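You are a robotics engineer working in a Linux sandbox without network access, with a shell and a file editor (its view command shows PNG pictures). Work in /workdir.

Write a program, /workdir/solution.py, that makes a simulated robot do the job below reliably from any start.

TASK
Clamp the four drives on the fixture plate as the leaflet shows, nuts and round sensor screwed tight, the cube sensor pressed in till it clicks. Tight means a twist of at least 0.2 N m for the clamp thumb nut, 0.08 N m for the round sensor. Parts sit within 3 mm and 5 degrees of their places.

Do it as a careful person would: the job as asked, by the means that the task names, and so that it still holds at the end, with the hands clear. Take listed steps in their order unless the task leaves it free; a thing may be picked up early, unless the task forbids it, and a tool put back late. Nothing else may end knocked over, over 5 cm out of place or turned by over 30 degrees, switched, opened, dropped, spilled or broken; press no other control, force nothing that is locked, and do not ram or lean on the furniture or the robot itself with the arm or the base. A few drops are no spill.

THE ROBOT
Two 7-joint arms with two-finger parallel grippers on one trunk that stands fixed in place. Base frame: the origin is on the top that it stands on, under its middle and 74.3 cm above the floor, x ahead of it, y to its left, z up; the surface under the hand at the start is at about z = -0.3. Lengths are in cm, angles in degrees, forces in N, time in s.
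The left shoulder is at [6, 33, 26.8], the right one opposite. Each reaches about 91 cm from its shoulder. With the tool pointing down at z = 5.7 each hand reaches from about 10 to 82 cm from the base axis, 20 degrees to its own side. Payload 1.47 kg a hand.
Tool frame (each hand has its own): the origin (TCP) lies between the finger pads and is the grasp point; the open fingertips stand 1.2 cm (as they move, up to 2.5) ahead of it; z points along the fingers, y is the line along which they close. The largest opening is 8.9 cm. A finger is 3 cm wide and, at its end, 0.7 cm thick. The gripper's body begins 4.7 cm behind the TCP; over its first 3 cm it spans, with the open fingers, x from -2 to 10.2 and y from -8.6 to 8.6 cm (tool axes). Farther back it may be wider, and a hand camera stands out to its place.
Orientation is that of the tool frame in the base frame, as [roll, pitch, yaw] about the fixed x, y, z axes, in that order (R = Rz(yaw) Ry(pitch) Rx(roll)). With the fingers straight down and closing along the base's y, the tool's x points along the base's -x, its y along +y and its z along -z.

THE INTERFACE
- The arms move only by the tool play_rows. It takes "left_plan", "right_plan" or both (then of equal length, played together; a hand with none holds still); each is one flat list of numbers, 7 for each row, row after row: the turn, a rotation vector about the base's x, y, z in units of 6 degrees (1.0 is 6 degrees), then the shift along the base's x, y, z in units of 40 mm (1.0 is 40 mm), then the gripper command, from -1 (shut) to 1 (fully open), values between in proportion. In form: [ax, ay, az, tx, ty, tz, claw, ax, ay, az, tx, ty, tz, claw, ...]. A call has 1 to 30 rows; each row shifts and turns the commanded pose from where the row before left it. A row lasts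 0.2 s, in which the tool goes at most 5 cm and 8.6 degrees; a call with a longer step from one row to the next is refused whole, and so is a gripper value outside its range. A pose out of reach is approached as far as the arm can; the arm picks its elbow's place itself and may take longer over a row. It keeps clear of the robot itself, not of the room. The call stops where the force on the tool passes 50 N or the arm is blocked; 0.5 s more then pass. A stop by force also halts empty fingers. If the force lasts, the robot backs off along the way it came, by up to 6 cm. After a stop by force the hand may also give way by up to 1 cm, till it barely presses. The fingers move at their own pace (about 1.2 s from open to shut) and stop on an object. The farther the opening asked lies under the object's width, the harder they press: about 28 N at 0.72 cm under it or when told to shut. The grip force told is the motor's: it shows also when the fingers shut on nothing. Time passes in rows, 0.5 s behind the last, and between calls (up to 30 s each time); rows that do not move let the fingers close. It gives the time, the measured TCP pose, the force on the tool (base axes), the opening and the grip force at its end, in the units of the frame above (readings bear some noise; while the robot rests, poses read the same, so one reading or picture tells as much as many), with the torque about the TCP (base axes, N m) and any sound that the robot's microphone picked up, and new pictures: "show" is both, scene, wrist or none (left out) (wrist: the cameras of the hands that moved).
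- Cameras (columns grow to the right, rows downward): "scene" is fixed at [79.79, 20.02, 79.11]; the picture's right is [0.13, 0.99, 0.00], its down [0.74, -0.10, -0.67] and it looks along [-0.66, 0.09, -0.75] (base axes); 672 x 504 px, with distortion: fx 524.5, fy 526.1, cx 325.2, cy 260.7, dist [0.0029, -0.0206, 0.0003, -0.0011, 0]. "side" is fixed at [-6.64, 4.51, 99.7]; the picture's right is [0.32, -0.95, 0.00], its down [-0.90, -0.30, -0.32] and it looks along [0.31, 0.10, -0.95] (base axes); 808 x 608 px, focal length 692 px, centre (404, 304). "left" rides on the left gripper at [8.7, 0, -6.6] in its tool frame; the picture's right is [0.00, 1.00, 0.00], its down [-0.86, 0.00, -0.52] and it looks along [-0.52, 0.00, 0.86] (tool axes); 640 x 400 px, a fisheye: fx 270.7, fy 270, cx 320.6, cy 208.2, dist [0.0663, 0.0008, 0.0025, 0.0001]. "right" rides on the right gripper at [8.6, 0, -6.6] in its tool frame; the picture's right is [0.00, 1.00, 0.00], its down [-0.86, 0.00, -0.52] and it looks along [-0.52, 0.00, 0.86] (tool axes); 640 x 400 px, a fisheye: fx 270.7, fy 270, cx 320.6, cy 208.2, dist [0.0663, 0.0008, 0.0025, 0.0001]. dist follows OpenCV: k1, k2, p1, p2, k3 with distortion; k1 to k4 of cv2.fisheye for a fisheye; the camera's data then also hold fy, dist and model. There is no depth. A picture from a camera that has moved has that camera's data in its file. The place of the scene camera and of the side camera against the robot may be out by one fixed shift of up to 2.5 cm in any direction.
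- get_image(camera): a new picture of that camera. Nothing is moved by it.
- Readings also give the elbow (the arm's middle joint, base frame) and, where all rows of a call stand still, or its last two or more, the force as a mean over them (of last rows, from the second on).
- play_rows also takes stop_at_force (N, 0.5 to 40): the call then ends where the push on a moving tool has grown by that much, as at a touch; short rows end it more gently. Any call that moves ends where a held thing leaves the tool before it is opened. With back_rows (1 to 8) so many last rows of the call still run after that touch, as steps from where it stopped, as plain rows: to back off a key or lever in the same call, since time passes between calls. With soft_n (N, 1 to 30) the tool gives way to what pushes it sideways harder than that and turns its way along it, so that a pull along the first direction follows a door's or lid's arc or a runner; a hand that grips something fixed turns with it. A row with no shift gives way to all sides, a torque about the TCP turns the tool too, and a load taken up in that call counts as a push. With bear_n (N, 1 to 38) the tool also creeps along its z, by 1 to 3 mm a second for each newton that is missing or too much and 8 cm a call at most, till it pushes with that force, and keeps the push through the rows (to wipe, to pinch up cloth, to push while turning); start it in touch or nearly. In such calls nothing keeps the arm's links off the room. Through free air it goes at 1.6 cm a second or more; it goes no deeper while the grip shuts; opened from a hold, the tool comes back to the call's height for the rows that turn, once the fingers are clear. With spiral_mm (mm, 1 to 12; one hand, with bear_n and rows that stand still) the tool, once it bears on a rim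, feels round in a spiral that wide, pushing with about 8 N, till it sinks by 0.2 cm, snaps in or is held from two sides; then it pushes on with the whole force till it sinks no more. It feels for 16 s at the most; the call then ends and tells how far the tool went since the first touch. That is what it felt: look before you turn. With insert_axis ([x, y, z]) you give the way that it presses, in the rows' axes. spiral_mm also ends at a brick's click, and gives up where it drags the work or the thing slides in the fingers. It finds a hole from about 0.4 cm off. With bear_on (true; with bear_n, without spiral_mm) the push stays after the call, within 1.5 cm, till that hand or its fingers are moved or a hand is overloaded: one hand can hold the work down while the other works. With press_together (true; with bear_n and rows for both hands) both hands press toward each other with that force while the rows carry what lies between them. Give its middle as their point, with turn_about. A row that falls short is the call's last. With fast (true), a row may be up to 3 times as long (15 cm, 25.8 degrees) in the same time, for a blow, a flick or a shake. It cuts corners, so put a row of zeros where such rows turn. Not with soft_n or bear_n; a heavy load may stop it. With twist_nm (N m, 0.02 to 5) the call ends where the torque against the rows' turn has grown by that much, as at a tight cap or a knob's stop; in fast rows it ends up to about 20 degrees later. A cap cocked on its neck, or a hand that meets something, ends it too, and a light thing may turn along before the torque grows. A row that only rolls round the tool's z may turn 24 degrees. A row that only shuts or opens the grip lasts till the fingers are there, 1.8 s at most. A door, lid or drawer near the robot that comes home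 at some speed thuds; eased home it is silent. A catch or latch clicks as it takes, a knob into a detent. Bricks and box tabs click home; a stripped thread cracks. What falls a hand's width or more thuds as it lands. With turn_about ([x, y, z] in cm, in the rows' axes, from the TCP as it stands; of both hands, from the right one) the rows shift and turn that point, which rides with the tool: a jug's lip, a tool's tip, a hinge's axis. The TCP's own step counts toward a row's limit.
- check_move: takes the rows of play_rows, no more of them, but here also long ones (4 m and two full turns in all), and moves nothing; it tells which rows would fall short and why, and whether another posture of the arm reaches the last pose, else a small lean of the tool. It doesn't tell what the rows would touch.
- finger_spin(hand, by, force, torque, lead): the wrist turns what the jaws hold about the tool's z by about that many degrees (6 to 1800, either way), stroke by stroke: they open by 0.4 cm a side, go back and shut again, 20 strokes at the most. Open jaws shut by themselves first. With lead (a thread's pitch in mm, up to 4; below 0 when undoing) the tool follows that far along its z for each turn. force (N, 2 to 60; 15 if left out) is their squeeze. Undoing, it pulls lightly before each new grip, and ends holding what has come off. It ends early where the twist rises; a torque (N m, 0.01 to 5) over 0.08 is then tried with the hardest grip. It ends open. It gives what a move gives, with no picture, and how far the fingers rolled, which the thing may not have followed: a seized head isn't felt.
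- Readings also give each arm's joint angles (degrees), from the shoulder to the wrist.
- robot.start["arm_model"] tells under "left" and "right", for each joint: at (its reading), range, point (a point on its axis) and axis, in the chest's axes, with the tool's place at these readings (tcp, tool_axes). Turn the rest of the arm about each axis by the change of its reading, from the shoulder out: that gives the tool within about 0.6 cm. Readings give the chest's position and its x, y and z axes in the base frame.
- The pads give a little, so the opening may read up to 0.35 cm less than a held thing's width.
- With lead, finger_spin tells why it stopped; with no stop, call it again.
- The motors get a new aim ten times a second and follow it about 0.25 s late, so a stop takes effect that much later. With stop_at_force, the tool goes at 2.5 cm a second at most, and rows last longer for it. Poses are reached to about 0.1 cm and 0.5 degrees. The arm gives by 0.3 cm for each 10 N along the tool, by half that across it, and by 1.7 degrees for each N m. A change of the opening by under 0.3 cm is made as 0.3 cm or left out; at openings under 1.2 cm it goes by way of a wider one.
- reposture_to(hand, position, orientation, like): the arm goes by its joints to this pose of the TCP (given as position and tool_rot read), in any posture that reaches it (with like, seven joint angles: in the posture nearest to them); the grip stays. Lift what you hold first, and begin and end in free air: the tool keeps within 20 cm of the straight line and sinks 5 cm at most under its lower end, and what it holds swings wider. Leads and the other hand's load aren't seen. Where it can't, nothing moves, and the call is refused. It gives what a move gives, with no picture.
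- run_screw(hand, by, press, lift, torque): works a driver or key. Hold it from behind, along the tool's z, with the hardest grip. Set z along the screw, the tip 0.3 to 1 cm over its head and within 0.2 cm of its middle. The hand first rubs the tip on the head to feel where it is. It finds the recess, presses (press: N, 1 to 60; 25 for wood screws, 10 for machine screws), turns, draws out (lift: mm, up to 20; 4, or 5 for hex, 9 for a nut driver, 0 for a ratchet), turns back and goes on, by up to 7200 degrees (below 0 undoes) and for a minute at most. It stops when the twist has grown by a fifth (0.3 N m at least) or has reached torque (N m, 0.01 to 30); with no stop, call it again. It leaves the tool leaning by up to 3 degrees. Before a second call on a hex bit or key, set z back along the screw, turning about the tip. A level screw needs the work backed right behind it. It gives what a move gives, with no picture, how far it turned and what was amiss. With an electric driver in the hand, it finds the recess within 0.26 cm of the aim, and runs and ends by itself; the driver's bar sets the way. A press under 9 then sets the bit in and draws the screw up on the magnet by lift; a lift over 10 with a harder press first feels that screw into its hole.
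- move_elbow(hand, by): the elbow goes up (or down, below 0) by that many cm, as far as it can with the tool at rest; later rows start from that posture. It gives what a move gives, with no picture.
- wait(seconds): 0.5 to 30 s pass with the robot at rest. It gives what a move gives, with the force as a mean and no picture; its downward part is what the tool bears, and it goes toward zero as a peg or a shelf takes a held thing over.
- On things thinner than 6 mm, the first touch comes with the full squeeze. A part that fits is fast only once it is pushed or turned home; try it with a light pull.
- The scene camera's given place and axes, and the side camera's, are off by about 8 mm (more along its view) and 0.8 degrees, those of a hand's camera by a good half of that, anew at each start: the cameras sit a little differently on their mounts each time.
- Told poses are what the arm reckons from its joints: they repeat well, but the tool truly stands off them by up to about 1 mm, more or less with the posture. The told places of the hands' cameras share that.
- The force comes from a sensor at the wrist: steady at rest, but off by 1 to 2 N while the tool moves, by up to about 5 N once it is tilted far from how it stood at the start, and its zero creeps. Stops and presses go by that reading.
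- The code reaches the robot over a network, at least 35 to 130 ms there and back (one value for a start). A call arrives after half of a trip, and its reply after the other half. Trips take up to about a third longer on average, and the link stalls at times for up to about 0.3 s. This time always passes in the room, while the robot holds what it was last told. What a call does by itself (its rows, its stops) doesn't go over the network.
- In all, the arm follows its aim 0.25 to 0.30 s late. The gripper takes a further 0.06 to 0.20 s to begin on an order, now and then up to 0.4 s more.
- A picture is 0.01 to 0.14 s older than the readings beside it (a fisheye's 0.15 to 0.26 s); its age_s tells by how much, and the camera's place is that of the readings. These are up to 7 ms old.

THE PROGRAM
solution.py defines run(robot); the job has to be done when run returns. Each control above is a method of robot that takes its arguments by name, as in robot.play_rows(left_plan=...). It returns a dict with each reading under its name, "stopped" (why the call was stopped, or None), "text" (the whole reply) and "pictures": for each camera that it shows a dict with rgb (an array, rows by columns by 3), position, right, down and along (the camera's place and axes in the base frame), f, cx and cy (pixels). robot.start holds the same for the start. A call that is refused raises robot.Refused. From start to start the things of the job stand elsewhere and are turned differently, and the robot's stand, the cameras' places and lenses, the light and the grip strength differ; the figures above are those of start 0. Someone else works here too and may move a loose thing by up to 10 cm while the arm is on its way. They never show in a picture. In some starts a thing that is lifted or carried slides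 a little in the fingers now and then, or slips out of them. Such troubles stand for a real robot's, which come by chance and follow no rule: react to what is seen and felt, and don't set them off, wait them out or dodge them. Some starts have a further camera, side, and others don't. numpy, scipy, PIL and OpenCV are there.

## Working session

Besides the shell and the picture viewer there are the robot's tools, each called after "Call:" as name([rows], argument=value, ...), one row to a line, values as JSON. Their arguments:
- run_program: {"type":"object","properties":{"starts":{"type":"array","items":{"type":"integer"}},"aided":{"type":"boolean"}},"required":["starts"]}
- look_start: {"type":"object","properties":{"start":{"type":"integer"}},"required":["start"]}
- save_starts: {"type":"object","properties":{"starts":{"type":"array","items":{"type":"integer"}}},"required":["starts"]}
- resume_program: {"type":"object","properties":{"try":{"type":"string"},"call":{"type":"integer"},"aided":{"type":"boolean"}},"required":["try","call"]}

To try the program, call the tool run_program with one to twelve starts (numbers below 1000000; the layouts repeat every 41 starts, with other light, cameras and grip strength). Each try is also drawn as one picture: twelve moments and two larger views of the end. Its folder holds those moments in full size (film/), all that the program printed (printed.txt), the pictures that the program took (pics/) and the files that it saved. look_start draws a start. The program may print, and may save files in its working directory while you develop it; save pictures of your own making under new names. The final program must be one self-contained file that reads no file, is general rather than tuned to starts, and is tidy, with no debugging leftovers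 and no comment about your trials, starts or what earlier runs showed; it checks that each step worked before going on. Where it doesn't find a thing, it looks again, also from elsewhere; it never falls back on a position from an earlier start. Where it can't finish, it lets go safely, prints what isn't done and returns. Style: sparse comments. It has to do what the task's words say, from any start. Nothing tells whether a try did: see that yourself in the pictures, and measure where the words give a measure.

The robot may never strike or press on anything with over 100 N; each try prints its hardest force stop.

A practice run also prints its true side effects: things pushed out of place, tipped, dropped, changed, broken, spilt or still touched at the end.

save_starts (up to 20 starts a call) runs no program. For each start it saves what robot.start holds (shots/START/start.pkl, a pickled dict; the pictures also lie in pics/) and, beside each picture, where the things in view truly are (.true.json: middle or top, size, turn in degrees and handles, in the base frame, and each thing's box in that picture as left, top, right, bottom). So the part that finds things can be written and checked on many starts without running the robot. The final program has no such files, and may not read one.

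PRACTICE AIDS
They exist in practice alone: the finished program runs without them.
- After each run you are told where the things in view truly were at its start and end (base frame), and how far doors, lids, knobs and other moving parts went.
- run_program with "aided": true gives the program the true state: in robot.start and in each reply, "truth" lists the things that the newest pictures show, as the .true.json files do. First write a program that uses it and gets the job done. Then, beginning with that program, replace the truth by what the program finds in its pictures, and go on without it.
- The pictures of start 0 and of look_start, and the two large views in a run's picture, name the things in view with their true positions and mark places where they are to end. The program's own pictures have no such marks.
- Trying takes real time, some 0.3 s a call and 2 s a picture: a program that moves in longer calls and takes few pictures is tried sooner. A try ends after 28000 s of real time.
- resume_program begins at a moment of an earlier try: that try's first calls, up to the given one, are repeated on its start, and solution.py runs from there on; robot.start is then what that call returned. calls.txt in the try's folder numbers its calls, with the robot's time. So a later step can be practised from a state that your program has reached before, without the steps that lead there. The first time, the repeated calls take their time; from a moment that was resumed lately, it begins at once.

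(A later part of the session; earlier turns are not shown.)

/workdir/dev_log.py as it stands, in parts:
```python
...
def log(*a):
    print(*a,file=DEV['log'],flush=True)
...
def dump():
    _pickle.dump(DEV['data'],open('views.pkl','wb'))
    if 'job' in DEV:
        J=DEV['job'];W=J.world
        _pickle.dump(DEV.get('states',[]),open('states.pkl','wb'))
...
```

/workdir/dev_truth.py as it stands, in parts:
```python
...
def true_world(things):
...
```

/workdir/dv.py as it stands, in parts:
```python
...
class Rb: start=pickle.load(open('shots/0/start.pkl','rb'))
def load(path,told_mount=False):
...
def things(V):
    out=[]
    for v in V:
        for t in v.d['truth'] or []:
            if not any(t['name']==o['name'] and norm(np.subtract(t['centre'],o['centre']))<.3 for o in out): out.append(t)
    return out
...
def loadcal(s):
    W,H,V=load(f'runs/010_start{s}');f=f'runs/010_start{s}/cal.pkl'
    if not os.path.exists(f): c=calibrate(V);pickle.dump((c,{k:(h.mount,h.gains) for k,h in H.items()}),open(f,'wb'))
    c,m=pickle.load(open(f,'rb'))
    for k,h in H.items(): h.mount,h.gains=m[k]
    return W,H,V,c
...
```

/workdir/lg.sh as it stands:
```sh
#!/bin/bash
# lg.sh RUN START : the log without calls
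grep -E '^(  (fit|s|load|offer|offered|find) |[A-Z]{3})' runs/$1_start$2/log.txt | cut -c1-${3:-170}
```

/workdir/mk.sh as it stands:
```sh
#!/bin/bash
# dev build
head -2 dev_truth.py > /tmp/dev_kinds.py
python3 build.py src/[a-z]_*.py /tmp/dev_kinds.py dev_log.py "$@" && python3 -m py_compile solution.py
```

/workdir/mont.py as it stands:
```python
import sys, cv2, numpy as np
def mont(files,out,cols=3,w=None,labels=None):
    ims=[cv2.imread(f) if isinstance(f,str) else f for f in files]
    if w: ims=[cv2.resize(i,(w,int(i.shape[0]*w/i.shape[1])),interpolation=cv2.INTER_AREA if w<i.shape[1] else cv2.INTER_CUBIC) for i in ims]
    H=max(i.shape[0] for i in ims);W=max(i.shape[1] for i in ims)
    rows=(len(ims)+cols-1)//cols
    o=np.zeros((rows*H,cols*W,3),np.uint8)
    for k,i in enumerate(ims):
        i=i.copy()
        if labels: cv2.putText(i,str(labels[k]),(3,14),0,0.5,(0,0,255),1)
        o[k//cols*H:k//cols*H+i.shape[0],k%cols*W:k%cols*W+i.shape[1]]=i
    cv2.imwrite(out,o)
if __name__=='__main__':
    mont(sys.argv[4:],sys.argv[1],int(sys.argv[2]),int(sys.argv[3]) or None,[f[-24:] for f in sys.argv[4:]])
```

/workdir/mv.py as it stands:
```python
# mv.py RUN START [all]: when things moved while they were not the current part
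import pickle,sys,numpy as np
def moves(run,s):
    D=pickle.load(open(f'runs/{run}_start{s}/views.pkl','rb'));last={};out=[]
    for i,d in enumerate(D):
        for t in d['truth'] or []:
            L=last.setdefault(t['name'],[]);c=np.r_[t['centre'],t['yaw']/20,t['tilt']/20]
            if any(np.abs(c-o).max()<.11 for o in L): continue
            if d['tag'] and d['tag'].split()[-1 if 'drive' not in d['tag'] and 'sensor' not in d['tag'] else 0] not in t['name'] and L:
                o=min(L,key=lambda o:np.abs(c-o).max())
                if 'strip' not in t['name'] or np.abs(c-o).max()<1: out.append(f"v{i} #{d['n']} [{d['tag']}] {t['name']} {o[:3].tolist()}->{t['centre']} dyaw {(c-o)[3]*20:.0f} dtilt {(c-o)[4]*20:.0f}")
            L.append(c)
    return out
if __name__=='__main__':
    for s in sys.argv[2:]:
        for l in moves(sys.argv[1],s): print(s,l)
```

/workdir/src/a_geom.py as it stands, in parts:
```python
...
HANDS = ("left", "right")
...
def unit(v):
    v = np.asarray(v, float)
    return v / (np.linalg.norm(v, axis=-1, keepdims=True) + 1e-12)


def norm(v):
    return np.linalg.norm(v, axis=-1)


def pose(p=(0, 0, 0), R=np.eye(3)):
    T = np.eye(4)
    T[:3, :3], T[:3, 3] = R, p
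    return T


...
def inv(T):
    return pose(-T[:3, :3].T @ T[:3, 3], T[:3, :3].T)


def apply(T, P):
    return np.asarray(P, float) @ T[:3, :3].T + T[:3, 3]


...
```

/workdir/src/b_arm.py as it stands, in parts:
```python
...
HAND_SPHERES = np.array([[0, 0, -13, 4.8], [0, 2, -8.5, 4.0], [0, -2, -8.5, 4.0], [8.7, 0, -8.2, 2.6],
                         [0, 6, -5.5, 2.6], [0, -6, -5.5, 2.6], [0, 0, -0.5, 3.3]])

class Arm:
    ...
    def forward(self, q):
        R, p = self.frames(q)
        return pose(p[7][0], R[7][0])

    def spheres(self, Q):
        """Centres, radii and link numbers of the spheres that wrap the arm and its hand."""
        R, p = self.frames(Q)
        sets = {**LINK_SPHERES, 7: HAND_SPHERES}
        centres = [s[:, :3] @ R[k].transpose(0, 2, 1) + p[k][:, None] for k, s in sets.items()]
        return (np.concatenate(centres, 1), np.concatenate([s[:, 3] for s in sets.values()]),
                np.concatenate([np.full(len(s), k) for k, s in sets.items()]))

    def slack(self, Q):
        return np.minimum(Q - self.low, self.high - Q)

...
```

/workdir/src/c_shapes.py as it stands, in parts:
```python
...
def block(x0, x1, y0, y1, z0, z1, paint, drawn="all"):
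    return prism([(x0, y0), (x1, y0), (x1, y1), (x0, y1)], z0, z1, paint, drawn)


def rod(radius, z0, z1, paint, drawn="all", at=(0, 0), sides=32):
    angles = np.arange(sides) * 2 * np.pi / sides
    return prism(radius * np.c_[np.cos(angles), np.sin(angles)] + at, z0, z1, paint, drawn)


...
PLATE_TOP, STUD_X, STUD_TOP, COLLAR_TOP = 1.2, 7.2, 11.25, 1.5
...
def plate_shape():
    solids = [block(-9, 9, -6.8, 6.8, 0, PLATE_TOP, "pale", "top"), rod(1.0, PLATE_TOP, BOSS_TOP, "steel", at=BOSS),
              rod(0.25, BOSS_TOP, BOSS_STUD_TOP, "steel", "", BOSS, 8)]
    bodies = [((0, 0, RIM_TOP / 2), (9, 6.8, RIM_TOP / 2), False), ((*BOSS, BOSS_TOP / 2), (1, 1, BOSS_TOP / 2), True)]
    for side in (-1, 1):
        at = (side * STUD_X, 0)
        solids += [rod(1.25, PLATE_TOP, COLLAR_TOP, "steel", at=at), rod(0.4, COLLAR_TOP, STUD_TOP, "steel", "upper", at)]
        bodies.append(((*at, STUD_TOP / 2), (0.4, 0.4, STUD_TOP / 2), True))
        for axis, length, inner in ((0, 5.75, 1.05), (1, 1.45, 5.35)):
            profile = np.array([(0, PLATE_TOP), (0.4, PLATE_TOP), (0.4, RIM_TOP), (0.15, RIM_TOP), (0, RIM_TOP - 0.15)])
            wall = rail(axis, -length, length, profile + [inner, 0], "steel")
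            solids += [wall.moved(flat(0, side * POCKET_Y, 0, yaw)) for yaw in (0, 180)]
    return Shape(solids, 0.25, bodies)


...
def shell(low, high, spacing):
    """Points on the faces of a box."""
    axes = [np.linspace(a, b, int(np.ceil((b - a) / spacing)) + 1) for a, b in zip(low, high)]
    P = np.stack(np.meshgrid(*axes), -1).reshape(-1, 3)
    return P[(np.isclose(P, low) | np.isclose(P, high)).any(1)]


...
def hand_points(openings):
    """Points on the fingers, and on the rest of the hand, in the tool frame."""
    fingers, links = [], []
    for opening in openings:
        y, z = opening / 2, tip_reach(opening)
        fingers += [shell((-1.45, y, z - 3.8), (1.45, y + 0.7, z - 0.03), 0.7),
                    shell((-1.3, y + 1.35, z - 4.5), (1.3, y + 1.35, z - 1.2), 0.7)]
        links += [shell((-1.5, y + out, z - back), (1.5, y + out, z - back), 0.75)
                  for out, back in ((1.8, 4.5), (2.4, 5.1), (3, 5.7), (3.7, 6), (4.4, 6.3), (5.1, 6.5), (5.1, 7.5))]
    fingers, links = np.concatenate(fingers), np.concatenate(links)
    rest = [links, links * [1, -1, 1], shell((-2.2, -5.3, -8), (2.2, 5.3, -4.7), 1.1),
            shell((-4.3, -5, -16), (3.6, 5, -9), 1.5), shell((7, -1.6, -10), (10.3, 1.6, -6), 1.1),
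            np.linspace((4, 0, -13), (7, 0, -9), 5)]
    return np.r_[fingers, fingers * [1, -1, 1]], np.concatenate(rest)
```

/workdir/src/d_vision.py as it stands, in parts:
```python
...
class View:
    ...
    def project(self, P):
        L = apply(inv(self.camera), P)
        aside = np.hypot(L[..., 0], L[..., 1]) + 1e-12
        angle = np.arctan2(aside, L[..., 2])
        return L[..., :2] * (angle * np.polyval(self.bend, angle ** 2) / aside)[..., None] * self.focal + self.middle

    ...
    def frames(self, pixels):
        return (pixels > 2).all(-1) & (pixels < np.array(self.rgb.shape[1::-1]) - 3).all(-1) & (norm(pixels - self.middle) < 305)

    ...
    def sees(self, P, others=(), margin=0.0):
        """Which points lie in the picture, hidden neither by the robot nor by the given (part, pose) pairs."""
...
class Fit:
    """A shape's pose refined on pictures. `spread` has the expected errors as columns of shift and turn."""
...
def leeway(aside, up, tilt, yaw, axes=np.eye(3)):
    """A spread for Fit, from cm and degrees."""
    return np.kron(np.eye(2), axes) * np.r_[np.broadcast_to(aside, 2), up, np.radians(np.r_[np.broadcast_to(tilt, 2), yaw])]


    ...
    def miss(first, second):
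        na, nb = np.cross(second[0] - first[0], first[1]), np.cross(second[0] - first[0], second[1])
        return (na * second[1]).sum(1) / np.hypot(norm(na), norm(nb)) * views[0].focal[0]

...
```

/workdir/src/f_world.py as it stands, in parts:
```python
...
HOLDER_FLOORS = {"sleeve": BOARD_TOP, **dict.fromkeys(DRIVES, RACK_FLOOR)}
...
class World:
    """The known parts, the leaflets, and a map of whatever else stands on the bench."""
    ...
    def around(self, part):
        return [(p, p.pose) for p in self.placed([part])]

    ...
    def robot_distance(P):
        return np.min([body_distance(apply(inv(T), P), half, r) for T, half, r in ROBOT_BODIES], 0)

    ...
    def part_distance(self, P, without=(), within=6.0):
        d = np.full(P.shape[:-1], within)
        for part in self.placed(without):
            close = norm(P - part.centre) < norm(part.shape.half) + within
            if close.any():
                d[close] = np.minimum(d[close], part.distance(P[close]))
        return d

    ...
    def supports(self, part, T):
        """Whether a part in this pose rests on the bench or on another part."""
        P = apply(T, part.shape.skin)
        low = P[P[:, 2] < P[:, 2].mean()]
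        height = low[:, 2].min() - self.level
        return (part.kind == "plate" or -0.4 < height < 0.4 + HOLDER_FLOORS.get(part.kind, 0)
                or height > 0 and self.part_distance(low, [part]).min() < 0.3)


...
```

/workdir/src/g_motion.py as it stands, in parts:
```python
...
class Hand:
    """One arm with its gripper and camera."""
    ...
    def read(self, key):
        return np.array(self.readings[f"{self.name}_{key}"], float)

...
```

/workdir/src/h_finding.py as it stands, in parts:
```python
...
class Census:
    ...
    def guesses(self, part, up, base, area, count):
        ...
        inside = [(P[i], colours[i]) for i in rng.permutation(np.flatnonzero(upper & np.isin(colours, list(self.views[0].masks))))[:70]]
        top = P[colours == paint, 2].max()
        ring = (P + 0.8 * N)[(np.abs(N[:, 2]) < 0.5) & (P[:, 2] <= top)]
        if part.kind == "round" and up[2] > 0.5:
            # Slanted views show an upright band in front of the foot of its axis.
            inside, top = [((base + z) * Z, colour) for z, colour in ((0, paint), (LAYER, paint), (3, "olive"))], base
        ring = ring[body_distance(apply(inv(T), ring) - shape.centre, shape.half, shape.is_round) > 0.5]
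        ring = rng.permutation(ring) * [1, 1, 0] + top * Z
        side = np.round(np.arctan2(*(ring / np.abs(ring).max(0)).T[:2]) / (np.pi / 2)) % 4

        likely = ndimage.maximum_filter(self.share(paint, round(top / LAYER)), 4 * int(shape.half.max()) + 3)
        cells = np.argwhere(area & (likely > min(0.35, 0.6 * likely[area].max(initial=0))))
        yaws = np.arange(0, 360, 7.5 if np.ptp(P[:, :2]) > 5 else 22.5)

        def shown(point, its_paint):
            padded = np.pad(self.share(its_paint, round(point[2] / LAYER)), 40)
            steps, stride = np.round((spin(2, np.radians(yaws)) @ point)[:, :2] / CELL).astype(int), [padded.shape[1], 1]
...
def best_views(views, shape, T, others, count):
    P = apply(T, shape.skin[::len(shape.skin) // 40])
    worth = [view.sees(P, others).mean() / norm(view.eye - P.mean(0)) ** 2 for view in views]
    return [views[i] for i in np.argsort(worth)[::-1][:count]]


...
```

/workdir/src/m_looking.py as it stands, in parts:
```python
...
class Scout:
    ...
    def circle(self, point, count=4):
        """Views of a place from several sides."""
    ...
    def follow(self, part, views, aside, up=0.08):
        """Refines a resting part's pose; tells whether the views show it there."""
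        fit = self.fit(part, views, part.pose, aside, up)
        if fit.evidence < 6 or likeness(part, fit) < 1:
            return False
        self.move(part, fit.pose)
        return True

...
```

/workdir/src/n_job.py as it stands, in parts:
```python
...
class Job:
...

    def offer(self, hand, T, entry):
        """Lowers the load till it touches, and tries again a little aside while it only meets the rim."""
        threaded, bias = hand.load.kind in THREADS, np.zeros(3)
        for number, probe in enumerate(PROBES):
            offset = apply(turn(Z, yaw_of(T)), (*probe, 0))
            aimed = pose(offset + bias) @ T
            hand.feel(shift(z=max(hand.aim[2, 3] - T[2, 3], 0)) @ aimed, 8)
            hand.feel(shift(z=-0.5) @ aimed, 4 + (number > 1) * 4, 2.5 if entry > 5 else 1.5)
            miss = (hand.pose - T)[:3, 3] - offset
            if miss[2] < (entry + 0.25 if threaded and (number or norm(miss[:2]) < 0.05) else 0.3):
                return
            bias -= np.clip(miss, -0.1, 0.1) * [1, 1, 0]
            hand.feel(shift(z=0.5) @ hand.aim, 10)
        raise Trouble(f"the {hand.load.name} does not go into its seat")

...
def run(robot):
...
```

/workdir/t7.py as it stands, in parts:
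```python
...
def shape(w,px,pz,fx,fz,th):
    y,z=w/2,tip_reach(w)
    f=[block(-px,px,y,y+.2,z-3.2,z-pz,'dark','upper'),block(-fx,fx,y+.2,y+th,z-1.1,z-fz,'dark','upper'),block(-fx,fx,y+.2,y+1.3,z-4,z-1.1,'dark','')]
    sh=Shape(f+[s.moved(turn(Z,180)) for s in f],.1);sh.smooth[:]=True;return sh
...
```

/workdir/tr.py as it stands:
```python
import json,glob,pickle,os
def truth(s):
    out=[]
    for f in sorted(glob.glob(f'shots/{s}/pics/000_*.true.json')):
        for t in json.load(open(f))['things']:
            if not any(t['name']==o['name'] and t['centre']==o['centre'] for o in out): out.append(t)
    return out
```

View /workdir/v/sh2.png

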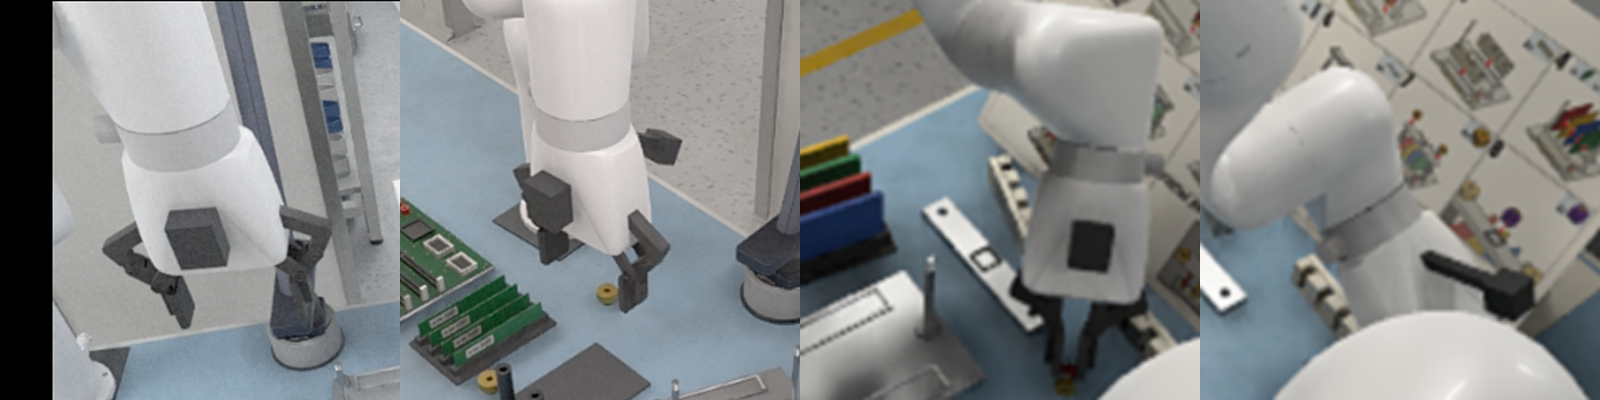

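```bash
cd /workdir && export OMP_NUM_THREADS=1 && cat > t20.py <<'E'
from dv import *
ims=[];C=[]
for s in range(41):
    st=pickle.load(open(f'shots/{s}/start.pkl','rb'))
    for cam,p in st['pictures'].items():
      for h in HANDS:
        if cam==h: continue
        T=pose(st[h+'_position'],Rotation.from_euler('xyz',st[h+'_tool_rot'],degrees=True).as_matrix())
        def pr(P,p=p):
            L=(P-p['position'])@np.c_[p['right'],p['down'],p['along']]
            if p.get('model')=='fisheye':
                r=norm(L[...,:2])[...,None];a=np.arctan2(r,L[...,2:]);return L[...,:2]/r*a*(1+.0663*a*a+.0008*a**4+.0025*a**6)*p['f']+[p['cx'],p['cy']]
            return L[...,:2]/L[...,2:]*p['f']+[p['cx'],p['cy']]
        c=pr(apply(T,[0,0,-10]));hh,ww=p['rgb'].shape[:2];e=apply(inv(T),p['position'])
        if 40<c[0]<ww-40 and 40<c[1]<hh-40: C.append((abs(unit(e-[0,0,-10])[1]),s,cam,h,e.round(),p,T,pr))
C.sort(key=lambda c:-c[0])
for c in C[:8]: print(c[:5])
for _,s,cam,h,e,p,T,pr in C[:4]:
    zz,xx=np.meshgrid(np.arange(-24,4,.05),np.arange(-12,12,.05),indexing='ij')
    im=cv2.remap((255*(p['rgb'][...,::-1]/255.)**.7).astype(np.uint8),np.float32(pr(apply(T,np.stack([xx,xx*0,zz],-1)))),None,cv2.INTER_CUBIC)
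    for x in range(-12,12,2):
        for z in range(-24,4,2): cv2.circle(im,((x+12)*20,(z+24)*20),2 if x==0 or z%10==0 else 1,(0,0,255),-1)
    ims.append(im)
mont(ims[:3],'v/sh.png',3)
E
python3 t20.py
```

```text
(np.float64(0.7524227528604748), 39, 'scene', 'right', array([-43.,  59., -39.]))
(np.float64(0.7394634714286457), 40, 'scene', 'right', array([-37.,  54., -42.]))
(np.float64(0.7380705755045875), 7, 'scene', 'right', array([ 86., 108., -58.]))
(np.float64(0.7357657799573044), 10, 'scene', 'right', array([-32.,  44., -34.]))
(np.float64(0.7169541994246791), 20, 'scene', 'left', array([ 33.,  41., -33.]))
(np.float64(0.7119828155119959), 15, 'scene', 'right', array([-35.,  48., -41.]))
(np.float64(0.6869731641058745), 2, 'scene', 'left', array([ 27.,  31., -29.]))
(np.float64(0.6621832392730969), 16, 'side', 'left', array([ 32.,  33., -30.]))
```

View /workdir/v/sh.png

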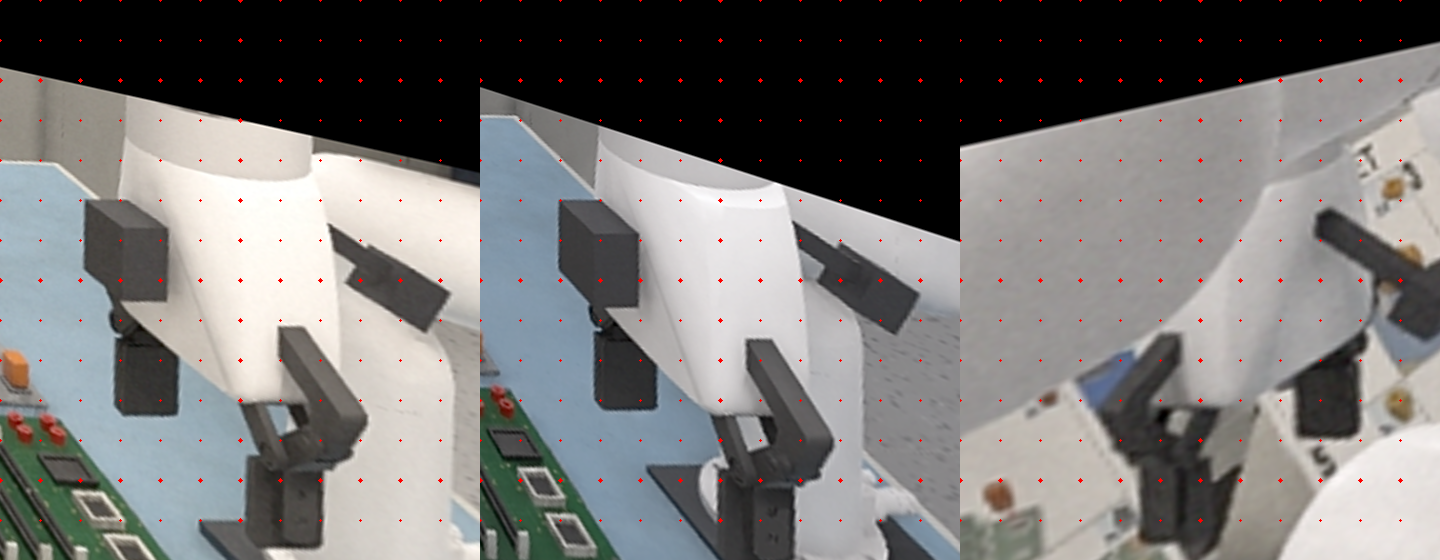

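```bash
cd /workdir && export OMP_NUM_THREADS=1 && python3 - <<'E'
s=open('src/c_shapes.py').read()
s=s.replace('''shell((7, -1.6, -10), (10.3, 1.6, -6), 1.1),
            np.linspace((4, 0, -13), (7, 0, -9), 5)]''','''shell((7, -1.6, -10), (10.5, 1.6, -6), 1.1),
            shell((-5.9, -1.6, -12.2), (-3.5, 1.6, -8.1), 1.2), np.linspace((3.5, 0, -11), (7, 0, -8.5), 5)]''')
open('src/c_shapes.py','w').write(s)
s=open('src/b_arm.py').read()
s=s.replace('''[0, 6, -5.5, 2.6], [0, -6''','''[-4.4, 0, -10.2, 2.7], [0, 6, -5.5, 2.6], [0, -6''')
open('src/b_arm.py','w').write(s)
s=open('src/h_finding.py').read()
s=s.replace("np.arctan2(*(ring / np.abs(ring).max(0)).T[:2])","np.arctan2(*(ring[:, :2] / np.abs(ring[:, :2]).max(0)).T)")
open('src/h_finding.py','w').write(s)
s=open('src/f_world.py').read()
s=s.replace('''        P = apply(T, part.shape.skin)
        low =''','''        P = apply(T, part.shape.skin)
        if self.part_distance(P.mean(0)[None], [p for p in self.parts if p is part or p.kind == "plate"])[0] < 0.1:
            return False
        low =''')
open('src/f_world.py','w').write(s)
E
cat > t21.py <<'E'
from dv import *
E={}
for s in (1,5,8,12,17,18,22,25,29,30,38):
    W,H,V,_=loadcal(s);TW=true_world(things(V));e={}
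    for p in TW.parts:
        if p.kind in('cube','round'): continue
        o=TW.around(p);f=Fit(best_views(V,p.shape,p.pose,o,7),p.shape,p.pose,leeway(.12,.15,.3,1),o)
        e.setdefault(p.kind,[]).append((apply(f.pose,p.shape.centre)-p.centre)[2]+p.pose[2,3]-TW.level-HOLDER_FLOORS.get(p.kind,0))
    for k in e: E.setdefault(k,[]).append(np.mean(e[k]))
for k in E: print(k,np.round(E[k],2),'%.3f'%np.mean(E[k]))
W,H,V=load('runs/011_start1');_,m=pickle.load(open('runs/010_start1/cal.pkl','rb'))
for k,h in H.items(): h.mount,h.gains=m[k]
T=true_world(things(V)).parts[0].pose
c=sorted([(norm(v.eye-apply(T,[x,y,1])),i,x,y) for i,v in enumerate(V) for x in(-9,9) for y in(-6.8,6.8) if v.sees(apply(T,[[x,y,1]]))[0] and not v.load])
ims=[]
for d,i,x,y in c[:8:2]:
    v=V[i];u=v.project(apply(T,[x*.93,y*.9,1]));k=5
    ims.append(cv2.warpAffine(v.rgb[...,::-1],np.array([[k,0,190-k*u[0]],[0,k,190-k*u[1]]]),(380,380),flags=cv2.INTER_CUBIC));print(round(d),apply(inv(T),v.eye).round(),x,y)
mont(ims,'v/sh.png',4)
E
python3 t21.py
```

```text
plate [-0.06 -0.1  -0.03 -0.16 -0.03 -0.05 -0.05 -0.13 -0.05 -0.19 -0.1 ] -0.088
comb [0.15 0.09 0.17 0.16 0.19 0.11 0.14 0.07 0.13 0.02 0.05] 0.117
red [ 0.08 -0.04 -0.05  0.02  0.1   0.02  0.03 -0.02  0.05 -0.05 -0.03] 0.011
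yellow [ 0.06 -0.   -0.08  0.02  0.07  0.04  0.   -0.03  0.07 -0.05 -0.03] 0.006
blue [ 0.06 -0.05 -0.    0.01  0.11  0.02  0.02 -0.03  0.04 -0.1  -0.05] 0.001
green [ 0.07 -0.02 -0.06  0.02  0.09  0.02  0.01 -0.03  0.07 -0.04 -0.02] 0.010
sleeve [ 0.05 -0.08  0.11 -0.02 -0.02 -0.06 -0.06 -0.07  0.03 -0.2  -0.14] -0.041
bar [ 0.02 -0.15  0.   -0.   -0.02  0.04  0.02 -0.05 -0.03 -0.15 -0.07] -0.036
nut [ 0.08 -0.05  0.44  0.35  0.13  0.34  0.38  0.02  0.06 -0.11 -0.05] 0.145
board [-0.02 -0.17  0.01 -0.15 -0.07 -0.17 -0.14 -0.15 -0.08 -0.32 -0.24] -0.137
rack [0.14 0.08 0.03 0.13 0.23 0.12 0.11 0.05 0.13 0.02 0.02] 0.097
9 [10. -5.  9.] 9 -6.8
12 [ 8. 18.  5.] 9 6.8
13 [ 8. 18.  9.] 9 6.8
14 [-4. 10. 14.] -9 6.8
```

View /workdir/v/sh.png

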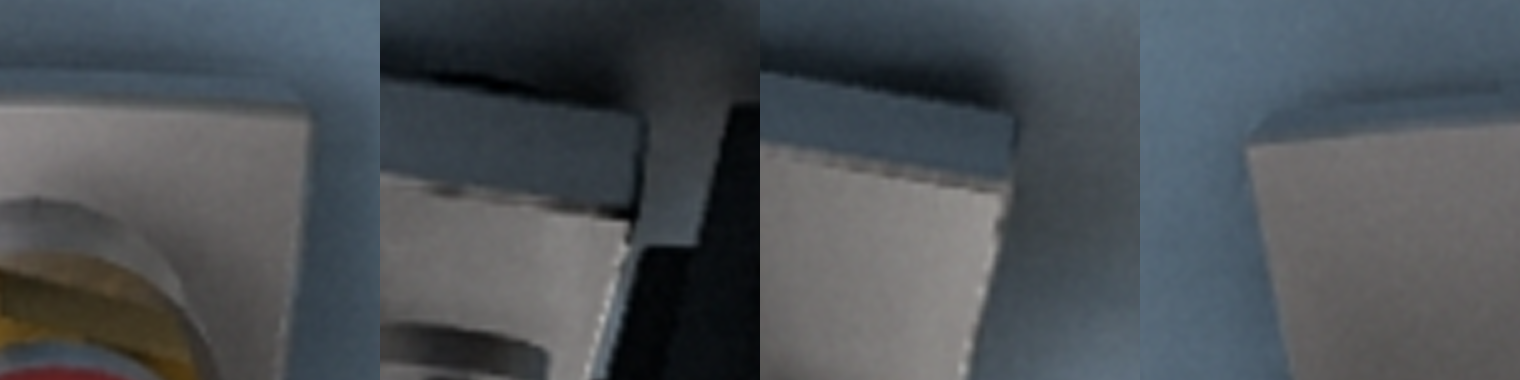

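```bash
cd /workdir && python3 - <<'E'
s=open('src/c_shapes.py').read()
s=s.replace('block(-9, 9, -6.8, 6.8, 0, PLATE_TOP, "pale", "top"), rod(1.0,','block(-9, 9, -6.8, 6.8, 0, PLATE_TOP - 0.1, "pale", "top"), rod(1.0,')
open('src/c_shapes.py','w').write(s)
s=open('src/n_job.py').read()
s=s.replace("def offer(self, hand, T, entry):","def offer(self, hand, T, entry):")
s=s.replace('''            if miss[2] < (entry + 0.25 if threaded and (number or norm(miss[:2]) < 0.05) else 0.3):
''','''            if miss[2] < (entry + 0.25 if threaded and (number or norm(miss[:2]) < 0.05) else 0.3 if 0 < entry < 1 else 0.6):
''')
open('src/n_job.py','w').write(s)
E
./mk.sh
```

```text
(no output)
```

Call:
run_program(starts=[1,0,14,6], aided=true)

```text
start 1: the program ran to its end; ended at 1026 s after 581 calls; force stops 0; side effects: none; picture: runs/016_start1/film.png
truly, at the start (base frame, cm): fixture plate middle [22.4, 10.1, 5.2], turned -28.0 degrees; comb block middle [49.6, 24.7, 1.1], turned -80.0 degrees; comb block middle [47.0, -5.6, 1.1], turned 75.0 degrees; red test drive middle [30.0, 25.9, 3.7], turned -99.0 degrees; yellow test drive middle [30.8, 31.0, 3.7], turned -99.0 degrees; blue test drive middle [29.6, 23.3, 3.7], turned -99.0 degrees; green test drive middle [30.4, 28.5, 3.7], turned -99.0 degrees; spacer sleeve middle [37.9, -5.5, 3.9], turned -95.0 degrees; spacer sleeve middle [37.4, -11.1, 3.9], turned -95.0 degrees; clamp bar middle [41.9, 7.8, 0.4], turned -95.0 degrees; clamp thumb nut middle [35.9, -15.9, 0.6], turned -107.0 degrees; clamp thumb nut middle [15.5, -16.3, 0.6], turned 89.0 degrees; round sensor middle [36.3, 10.2, 0.4], turned 171.0 degrees; cube sensor middle [42.6, -16.2, 0.4], turned -84.0 degrees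; drive fixture leaflet middle [61.5, 0.3, 12.9], turned -95.0 degrees; peg board middle [31.5, -7.7, 0.7], turned -95.0 degrees
truly, at the end (base frame, cm): 
Trying again: the first thumb nut is not seen in its seat.
Trying again: the left arm finds no way to [ 16. -16.  18.].
Trying again: the first thumb nut is no longer where it was.
Trying again: the first thumb nut is no longer where it was.
Trying again: the fingers did not close on the first thumb nut.
Trying again: the first thumb nut is no longer where it was.
Trying again: the fingers did not close on the first thumb nut.
Stopping: the fingers did not close on the first thumb nut.
Not done: first thumb nut, second thumb nut, cube sensor.

start 0: the program ran to its end; ended at 2076 s after 1105 calls; force stops 0; side effects: none; picture: runs/016_start0/film.png
truly, at the start (base frame, cm): fixture plate middle [14.3, 13.6, 5.4], turned -83.0 degrees; comb block middle [40.9, 31.6, 1.2], turned -66.0 degrees; comb block middle [37.2, 11.9, 1.2], turned 130.0 degrees; red test drive middle [24.6, 34.4, 3.8], turned -82.0 degrees; yellow test drive middle [23.9, 39.5, 3.8], turned -82.0 degrees; blue test drive middle [24.9, 31.8, 3.8], turned -82.0 degrees; green test drive middle [24.2, 37.0, 3.8], turned -82.0 degrees; spacer sleeve middle [37.0, 3.1, 4.0], turned -85.0 degrees; spacer sleeve middle [37.6, -2.4, 4.0], turned -85.0 degrees; clamp bar middle [35.3, 27.1, 0.6], turned -85.0 degrees; clamp thumb nut middle [17.2, -0.3, 0.7], turned 52.0 degrees; clamp thumb nut middle [37.0, -7.1, 0.7], turned 153.0 degrees; round sensor middle [29.1, 25.9, 0.6], turned 59.0 degrees; cube sensor middle [47.5, -3.0, 0.5], turned -179.0 degrees; peg board middle [31.1, -0.2, 0.8], turned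 -85.0 degrees; memory strip middle [32.3, -12.6, 1.9], turned 5.0 degrees
truly, at the end (base frame, cm): fixture plate middle [14.2, 13.7, 5.4], turned -82.0 degrees; comb block middle [19.1, 14.3, 2.5], turned 98.0 degrees; comb block middle [9.4, 13.0, 2.5], turned -82.0 degrees; red test drive middle [13.7, 17.6, 5.3], turned -82.0 degrees; yellow test drive middle [14.0, 14.9, 5.3], turned -82.0 degrees; blue test drive middle [14.4, 12.4, 5.3], turned -82.0 degrees; green test drive middle [14.7, 9.8, 5.3], turned -82.0 degrees; spacer sleeve middle [13.2, 20.7, 5.2], turned -58.0 degrees; spacer sleeve middle [15.2, 6.5, 5.2], turned -76.0 degrees; clamp bar middle [14.1, 13.6, 9.7], turned -82.0 degrees; clamp thumb nut middle [13.2, 20.8, 11.0], turned 27.0 degrees; clamp thumb nut middle [37.0, -6.8, 0.7], turned 156.0 degrees; round sensor middle [10.0, 5.6, 3.7], turned -138.0 degrees; cube sensor middle [47.5, -3.0, 0.5], turned -179.0 degrees
Trying again: the yellow drive slipped out of the fingers.
Trying again: the green drive slipped out of the fingers.
Trying again: the fixture plate is no longer where it was.
Trying again: the second sleeve is no longer where it was.
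Trying again: the second sleeve is no longer where it was.
Trying again: the fixture plate is no longer where it was.
Trying again: the second sleeve is no longer where it was.
Trying again: the second sleeve is no longer where it was.
Trying again: the left arm finds no way to [13. 21. 17.].
Trying again: the left arm finds no way to [13. 21. 17.].
Trying again: the left arm finds no way to [13. 21. 17.].
Trying again: the left arm finds no way to [13. 21. 17.].
Trying again: the fixture plate is not to be seen.
Trying again: the fixture plate is not to be seen.
Trying again: the fixture plate is not to be seen.
Trying again: the second thumb nut is no longer where it was.
Trying again: the fixture plate is not to be seen.
Trying again: the second thumb nut is no longer where it was.
Trying again: the second thumb nut is no longer where it was.
Stopping: the second thumb nut is no longer where it was.
Not done: second thumb nut, cube sensor.

start 14: the program ran to its end; ended at 291 s after 111 calls; force stops 0; side effects: none; picture: runs/016_start14/film.png
truly, at the start (base frame, cm): fixture plate middle [20.3, 17.3, 5.6], turned 172.0 degrees; comb block middle [43.6, 21.9, 1.5], turned -115.0 degrees; comb block middle [42.0, 3.8, 1.5], turned 78.0 degrees; red test drive middle [27.0, 31.0, 4.1], turned -105.0 degrees; yellow test drive middle [28.3, 36.0, 4.1], turned -105.0 degrees; blue test drive middle [26.3, 28.5, 4.1], turned -105.0 degrees; green test drive middle [27.7, 33.5, 4.1], turned -105.0 degrees; spacer sleeve middle [32.3, -1.1, 4.2], turned -95.0 degrees; spacer sleeve middle [31.9, -6.7, 4.2], turned -95.0 degrees; clamp bar middle [36.9, 18.8, 0.8], turned -97.0 degrees; clamp thumb nut middle [13.8, -7.8, 0.9],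 turned -132.0 degrees; clamp thumb nut middle [26.3, -10.2, 0.9], turned -138.0 degrees; round sensor middle [33.8, 5.1, 0.8], turned 124.0 degrees; cube sensor middle [14.4, 6.3, 0.8], turned -150.0 degrees; drive fixture leaflet middle [57.1, 11.9, 13.2], turned -95.0 degrees; peg board middle [25.9, -3.4, 1.1], turned -95.0 degrees
truly, at the end (base frame, cm): fixture plate middle [20.3, 17.3, 5.6], turned 172.0 degrees; comb block middle [43.6, 21.9, 1.5], turned -115.0 degrees; comb block middle [42.0, 3.8, 1.5], turned 78.0 degrees; red test drive middle [27.0, 31.0, 4.1], turned -105.0 degrees; yellow test drive middle [28.3, 36.0, 4.1], turned -105.0 degrees; blue test drive middle [26.3, 28.5, 4.1], turned -105.0 degrees; green test drive middle [27.7, 33.5, 4.1], turned -105.0 degrees; spacer sleeve middle [32.3, -1.1, 4.2], turned -95.0 degrees; spacer sleeve middle [31.9, -6.7, 4.2], turned -95.0 degrees; clamp bar middle [36.9, 18.8, 0.8], turned -97.0 degrees; clamp thumb nut middle [13.8, -7.8, 0.9], turned -132.0 degrees; clamp thumb nut middle [26.3, -10.2, 0.9], turned -138.0 degrees; round sensor middle [33.8, 5.1, 0.8], turned 124.0 degrees; cube sensor middle [14.4, 6.3, 0.8], turned -150.0 degrees
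Trying again: no hand can get at the seat of the round sensor.
Trying again: no hand can get at the seat of the round sensor.
Trying again: no hand can get at the seat of the round sensor.
Trying again: no hand can get at the seat of the round sensor.
Trying again: no hand can get at the seat of the round sensor.
Trying again: no hand can get at the seat of the round sensor.
Trying again: no hand can get at the seat of the round sensor.
Stopping: no hand can get at the seat of the round sensor.
Not done: round sensor, first comb, second comb, red drive, yellow drive, blue drive, green drive, first sleeve, second sleeve, clamp bar, first thumb nut, second thumb nut, cube sensor.

start 6: the program ran to its end; ended at 1429 s after 862 calls; force stops 0; side effects: none; picture: runs/016_start6/film.png
truly, at the start (base frame, cm): fixture plate middle [23.4, 46.2, 5.5], turned -177.0 degrees; comb block middle [38.4, 64.2, 1.4], turned 79.0 degrees; comb block middle [44.7, 46.1, 1.4], turned -90.0 degrees; red test drive middle [18.5, 63.3, 4.0], turned -129.0 degrees; yellow test drive middle [21.8, 67.4, 4.0], turned -129.0 degrees; blue test drive middle [16.9, 61.3, 4.0], turned -129.0 degrees; green test drive middle [20.2, 65.3, 4.0], turned -129.0 degrees; spacer sleeve middle [43.0, 32.6, 4.1], turned -97.0 degrees; spacer sleeve middle [42.3, 27.0, 4.1], turned -97.0 degrees; clamp bar middle [38.5, 48.1, 0.7], turned -98.0 degrees; clamp thumb nut middle [22.8, 31.3, 0.8], turned -82.0 degrees; clamp thumb nut middle [22.7, 23.6, 0.8], turned -43.0 degrees; round sensor middle [35.9, 29.6, 1.3], turned -82.0 degrees; cube sensor middle [35.1, 21.9, 0.7], turned -126.0 degrees; memory strip middle [29.3, 10.2, 2.0], turned -3.0 degrees; memory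 strip middle [29.4, 12.6, 2.0], turned -3.0 degrees
truly, at the end (base frame, cm): fixture plate middle [23.4, 46.1, 5.5], turned -177.0 degrees; comb block middle [23.7, 41.3, 2.7], turned 4.0 degrees; comb block middle [23.1, 51.0, 2.7], turned -177.0 degrees; red test drive middle [27.3, 46.4, 5.5], turned -177.0 degrees; yellow test drive middle [24.7, 46.3, 5.5], turned -176.0 degrees; blue test drive middle [22.1, 46.1, 5.5], turned -177.0 degrees; green test drive middle [19.5, 45.8, 5.5], turned -177.0 degrees; spacer sleeve middle [30.5, 46.6, 5.3], turned -93.0 degrees; spacer sleeve middle [16.2, 45.7, 5.3], turned -79.0 degrees; clamp bar middle [23.3, 46.2, 9.8], turned -177.0 degrees; clamp thumb nut middle [22.8, 31.3, 0.8], turned -82.0 degrees; clamp thumb nut middle [17.9, 27.9, 0.8], turned -48.0 degrees; round sensor middle [15.7, 50.9, 3.8], turned -146.0 degrees; cube sensor middle [35.1, 21.9, 0.7], turned -126.0 degrees
Trying again: the round sensor slipped out of the fingers.
Trying again: the left arm finds no way to [24. 41. 17.].
Trying again: the left arm finds no way to [16. 46. 21.].
Trying again: the left arm finds no way to [16. 46. 21.].
Trying again: the left arm finds no way to [24. 46. 17.].
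Trying again: the left arm finds no way to [31. 47. 17.].
Trying again: the first thumb nut is no longer where it was.
Trying again: the fingers did not close on the first thumb nut.
Trying again: the left arm finds no way to [31. 47. 17.].
Trying again: the left arm finds no way to [30. 47. 17.].
Trying again: the left arm finds no way to [30. 47. 17.].
Trying again: the left arm finds no way to [31. 47. 17.].
Stopping: the left arm finds no way to [31. 47. 17.].
Not done: first thumb nut, second thumb nut, cube sensor.
```

```bash
cd /workdir; for s in 1 0 6; do echo == $s; grep -h -E 'REFUSED' runs/016_start$s/log.txt | cut -c1-330 | awk '!a[substr($0,1,90)]++' | head -4; grep -c REFUSED runs/016_start$s/log.txt; grep END runs/016_start$s/log.txt; done; echo; grep -B7 -m1 'TROUBLE the left arm finds no way' runs/016_start6/log.txt | cut -c1-260;  grep -B5 -m1 'TROUBLE the left arm finds no way' runs/016_start0/log.txt | cut -c1-260; grep -B3 -m1 'TROUBLE the left arm finds no way' runs/016_start1/log.txt | cut -c1-260
```

```text
== 1
   REFUSED reposture_to it found no way there; nothing moved [ 143.  -42.  -52.  142.  146.  -70. -126.] [16.  13.5 20.6]
   REFUSED reposture_to it found no way there; nothing moved [107. -11. -33. 124.  73.  -4.  82.] [ 32.  -19.8  40.7]
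   REFUSED reposture_to it found no way there; nothing moved [ 99.  -4. -30. 122.  80.  -0.  73.] [ 34.7 -19.7  35.1]
   REFUSED reposture_to it found no way there; nothing moved [132.   2. -60. 128.  30.  43. -78.] [ 16.1 -15.5  18.2]
16
END t 1025.5 real 1316
== 0
   REFUSED reposture_to it found no way there; nothing moved [140.  28. -85. 134.  -9.  87. 138.] [27.6 18.2 16.6]
   REFUSED reposture_to it found no way there; nothing moved [ -34.  -45.   60.  145. -138.  -69.   96.] [19.1 14.1 17.3]
   REFUSED reposture_to it found no way there; nothing moved [ -19.  -30.   56.  142. -151.  -59.  114.] [19.1 14.1 17.3]
   REFUSED reposture_to it found no way there; nothing moved [ 106.  -39.  -28.  158.  160.  -59. -108.] [13.2 20.7 16.5]
27
END t 2075.8 real 2877
== 6
   REFUSED reposture_to it found no way there; nothing moved [ 49. -51. -64. 143. 133. -73.  18.] [23.  51.  17.3]
   REFUSED reposture_to it found no way there; nothing moved [ 37. -33. -62. 140. 146. -61.   0.] [23.  51.  17.3]
   REFUSED reposture_to it found no way there; nothing moved [-14. -26.  -1. 140.  84. -26. -21.] [44.2 61.4 42.4]
   REFUSED reposture_to it found no way there; nothing moved [-22. -20.   3. 139.  90. -22. -30.] [43.9 64.  36.4]
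50
END t 1429.2 real 1879

   #229 495.8 l repost  p[52.45,65.62,27.43] r[-148.4,-24.3,-28.1] F[0.1,-0.8,-1.1] T[0.08,-0.01,0.04] w1.98/27.8 q[-84,-5,50,130,27,16,-78] d2 
   REFUSED reposture_to it found no way there; nothing moved [-14. -26.  -1. 140.  84. -26. -21.] [44.2 61.4 42.4]
   REFUSED reposture_to it found no way there; nothing moved [-22. -20.   3. 139.  90. -22. -30.] [43.9 64.  36.4]
   REFUSED reposture_to it found no way there; nothing moved [ -6. -35.  -2. 142.  79. -33. -12.] [42.1 58.5 49.9]
   REFUSED reposture_to it found no way there; nothing moved [   2.   22.  -89.  123.  -77.  -33. -105.] [31.2 86.5 31. ]
   #230 499.5 l repost  p[52.32,67.61,36.91] r[-117.2,-21.1,-47.1] F[0.1,-1.1,-1.5] T[0.1,-0.05,0.11] w1.98/27.5 q[-6,-9,-35,137,-21,-14,-54] d6 
   REFUSED reposture_to it found no way there; nothing moved [ 40.  14. -84. 143. -86. -38. -60.] [49.6 48.6 16.6]
TROUBLE the left arm finds no way to [24. 41. 17.]
   #643 1218.2 l repost  p[24.86,-8.77,28.39] r[130.9,-30.7,-13.7] F[0.2,-1.2,-1.6] T[-0.03,0.02,0.0] w2.72/27.9 q[93,-28,-18,152,78,-2,-35] d1 
   REFUSED reposture_to it found no way there; nothing moved [ 106.  -39.  -28.  158.  160.  -59. -108.] [13.2 20.7 16.5]
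   REFUSED reposture_to it found no way there; nothing moved [126. -48. -37. 160. 150. -65. -90.] [13.2 20.7 16.5]
   REFUSED reposture_to it found no way there; nothing moved [143. -61. -43. 162. 142. -75. -72.] [13.2 20.7 16.5]
   REFUSED reposture_to it found no way there; nothing moved [ 125.   36. -117.  154.  -76.  -46.   96.] [42.1  8.9 19.9]
TROUBLE the left arm finds no way to [13. 21. 17.]
   REFUSED reposture_to it found no way there; nothing moved [-13.  15.  88. 129.   5.  38. -60.] [ 16.1 -15.5  18.2]
   #441 824.3 l repost  p[21.64,-8.99,12.11] r[174.9,-6.4,-145.3] F[0.3,0.3,0.5] T[-0.05,0.02,0.03] w8.87/0.1 q[11,12,57,127,-4,50,-75] d1 
   REFUSED reposture_to it found no way there; nothing moved [-14.  25.  90. 129. -12.  39. -48.] [ 16.1 -15.5  18.2]
TROUBLE the left arm finds no way to [ 16. -16.  18.]
```

```bash
cd /workdir && export OMP_NUM_THREADS=1 && cat > t22.py <<'E'
from dv import *
import re
R=dict(Rb.start);W=World();H={h[0]:Hand(Rb,h,R,W) for h in HANDS};H['l'].other=H['r'];H['r'].other=H['l']
rows=[]
for f in sys.argv[1:]:
    q={};T={};wd={}
    for l in open(f+'/log.txt'):
        m=re.match(r'   #(\d+) \S+ (\w) (\w+) .*?p(\[.*?\]) r(\[.*?\]).* w(\S+)/(\S+) (q\[.*?\])?',l)
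        def feat(h,a,b,ok,n):
            arm=H[h].arm;Q=np.linspace(a,b,30);Rr,p=arm.frames(Q);path=p[7];d=unit(path[-1]-path[0]);e=path-path[0];t=np.clip(e@d,0,norm(path[-1]-path[0]))
            C,r,link=arm.spheres(Q)
            self_=min((norm(C[:,link>=4,None]-C[:,None,link<=1])-r[link>=4,None]-r[link<=1]).min(),(norm(C[:,link>=7,None]-C[:,None,link<=3])-r[link>=7,None]-r[link<=3]).min())
            rows.append((ok,f[-7:],n,h,wd[h],dict(bow=norm(e-t[:,None]*d).max(),sink=min(path[[0,-1],2])-path[:,2].min(),z0=path[0,2],z1=path[-1,2],dq=np.abs(a-b).max(),tilt=np.degrees(np.arccos(-Rr[7][:,2,2])).max(),low=(C[...,2]-r)[:,link>=2].min(),rob=(W.robot_distance(C[:,link>=2])-r[link>=2]).min(),self=self_,q6a=a[5],q6b=b[5],slack=arm.slack(b).min())))
        if m:
            n,h=int(m[1]),m[2];Tn=pose(eval(m[4]),Rotation.from_euler('xyz',eval(m[5]),degrees=True).as_matrix());wd[h]=float(m[6]) if float(m[7])>10 else 0
            if m[8]:
                qn=np.array(eval(m[8][1:]),float)
                if m[3]=='repost' and h in q: feat(h,q[h],qn,True,n)
                q[h]=qn
            elif h in q: q[h]=H[h].arm.follow(q[h],Tn,6)[0][0]
        m=re.match(r'   REFUSED reposture_to.*\[(.*)\] \[(.*)\]',l)
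        if m:
            b=np.array(m[1].split(),float);p=np.array(m[2].split(),float);h=min(H,key=lambda h:norm(H[h].arm.forward(b)[:3,3]-p))
            if h in q: feat(h,q[h],b,False,n)
pickle.dump(rows,open('/tmp/rows.pkl','wb'))
K=list(rows[0][5]);print(K)
A=np.array([[r[5][k] for k in K] for r in rows if r[0]]);print(len(A));print(np.percentile(A,[0,2,50,98,100],axis=0).round())
seen=set()
for r in rows:
    if not r[0] and (r[1],r[2]) not in seen: seen.add((r[1],r[2]));print(*r[1:5],*['%.0f'%v for v in r[5].values()])
print('accepted flips',sum(r[0] and r[5]['q6a']*r[5]['q6b']<0 for r in rows),'refused flips',sum(not r[0] and r[5]['q6a']*r[5]['q6b']<0 for r in rows),'refused',sum(not r[0] for r in rows))
E
python3 t22.py runs/016_start{0,1,6} runs/015_start{0,1,6,14}; python3 -c "
import pickle;s=pickle.load(open('shots/0/start.pkl','rb'));print(s['arm_model']['left']['range'])"
```

```text
['bow', 'sink', 'z0', 'z1', 'dq', 'tilt', 'low', 'rob', 'self', 'q6a', 'q6b', 'slack']
1003
[[  0.   0.   8.   8.   0.   0.   5.   1.   1. -92. -87.   8.]
 [  0.   0.  16.  16.  16.   3.  10.   1.   2. -65. -67.  12.]
 [  3.   0.  26.  26.  69.  13.  19.  11.  14.  79.  80.  39.]
 [ 12.   1.  55.  55. 188.  81.  30.  20.  20. 140. 140.  77.]
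 [ 16.   4.  61.  61. 277.  90.  39.  21.  23. 141. 141.  91.]]
_start0 50 l 1.6 1 1 12 17 69 56 8 13 15 88 87 35
_start0 244 l 2.0 10 0 34 17 75 64 14 12 4 -8 -69 26
_start0 643 l 2.72 8 0 28 16 82 55 13 4 3 -2 -59 15
_start0 681 l 2.72 7 0 31 17 73 58 14 4 3 -4 -61 19
_start0 719 l 2.72 8 0 29 16 80 56 14 4 3 -3 -59 15
_start0 757 l 2.72 8 0 29 16 81 56 14 4 3 -2 -59 15
_start0 794 l 2.68 8 0 17 31 73 58 14 8 11 54 -4 29
_start0 795 l 2.68 6 0 35 17 69 64 14 4 3 -7 -68 21
_start1 303 l 1.71 6 0 45 21 74 71 18 13 10 -5 -70 25
_start1 375 l 2.67 8 0 17 41 67 66 14 16 17 57 -4 57
_start1 437 l 0 2 0 28 18 66 22 15 10 17 82 43 43
_start1 440 l 0 3 3 18 18 62 22 12 9 13 60 38 52
_start1 441 l 0 2 0 12 18 33 21 9 9 13 50 39 52
_start1 502 r 0 8 0 35 18 76 70 16 5 4 2 -60 25
_start1 528 r 0 13 0 44 18 95 90 15 7 7 26 -69 19
_start1 540 r 0 3 0 19 19 121 7 16 6 3 61 106 20
_start1 552 r 0 8 0 40 19 75 76 16 7 6 10 -62 27
_start6 194 l 1.98 9 0 41 17 71 69 14 12 11 -9 -73 22
_start6 229 l 1.98 6 0 27 42 70 72 24 16 14 16 -26 41
_start6 230 l 1.98 4 0 37 16 65 64 14 18 13 -14 -38 38
_start6 343 l 0.67 6 0 40 21 74 71 18 9 8 -6 -74 21
_start6 416 l 1.63 12 0 37 21 98 66 18 8 4 -6 -71 22
_start6 417 l 1.63 11 3 34 20 148 69 14 8 4 -28 -73 22
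_start6 456 l 1.66 12 0 39 21 90 68 18 8 5 -7 -74 21
_start6 457 l 1.66 12 3 36 21 151 71 15 8 5 -28 -74 21
_start6 496 l 1.66 11 0 39 21 89 68 18 8 5 -7 -73 22
_start6 524 l 3.01 11 0 32 17 104 61 14 10 9 -33 71 22
_start6 588 l 2.62 6 0 17 34 74 65 14 6 6 -66 -6 25
_start6 677 l 2.53 5 0 17 32 70 63 14 2 3 -67 -5 22
_start6 717 l 2.53 5 0 17 34 69 65 14 2 2 -68 -5 22
_start6 757 l 2.53 5 0 17 33 69 64 14 2 2 -68 -5 22
_start6 797 l 2.53 5 0 17 33 70 64 14 2 2 -67 -5 22
start14 49 l 1.56 12 1 45 17 129 67 13 18 11 11 -73 22
accepted flips 51 refused flips 24 refused 95
[[-175.0, 175.0], [-116.0, 118.0], [-175.0, 175.0], [-3.0, 181.0], [-175.0, 175.0], [-95.0, 178.0], [-175.0, 175.0]]
```

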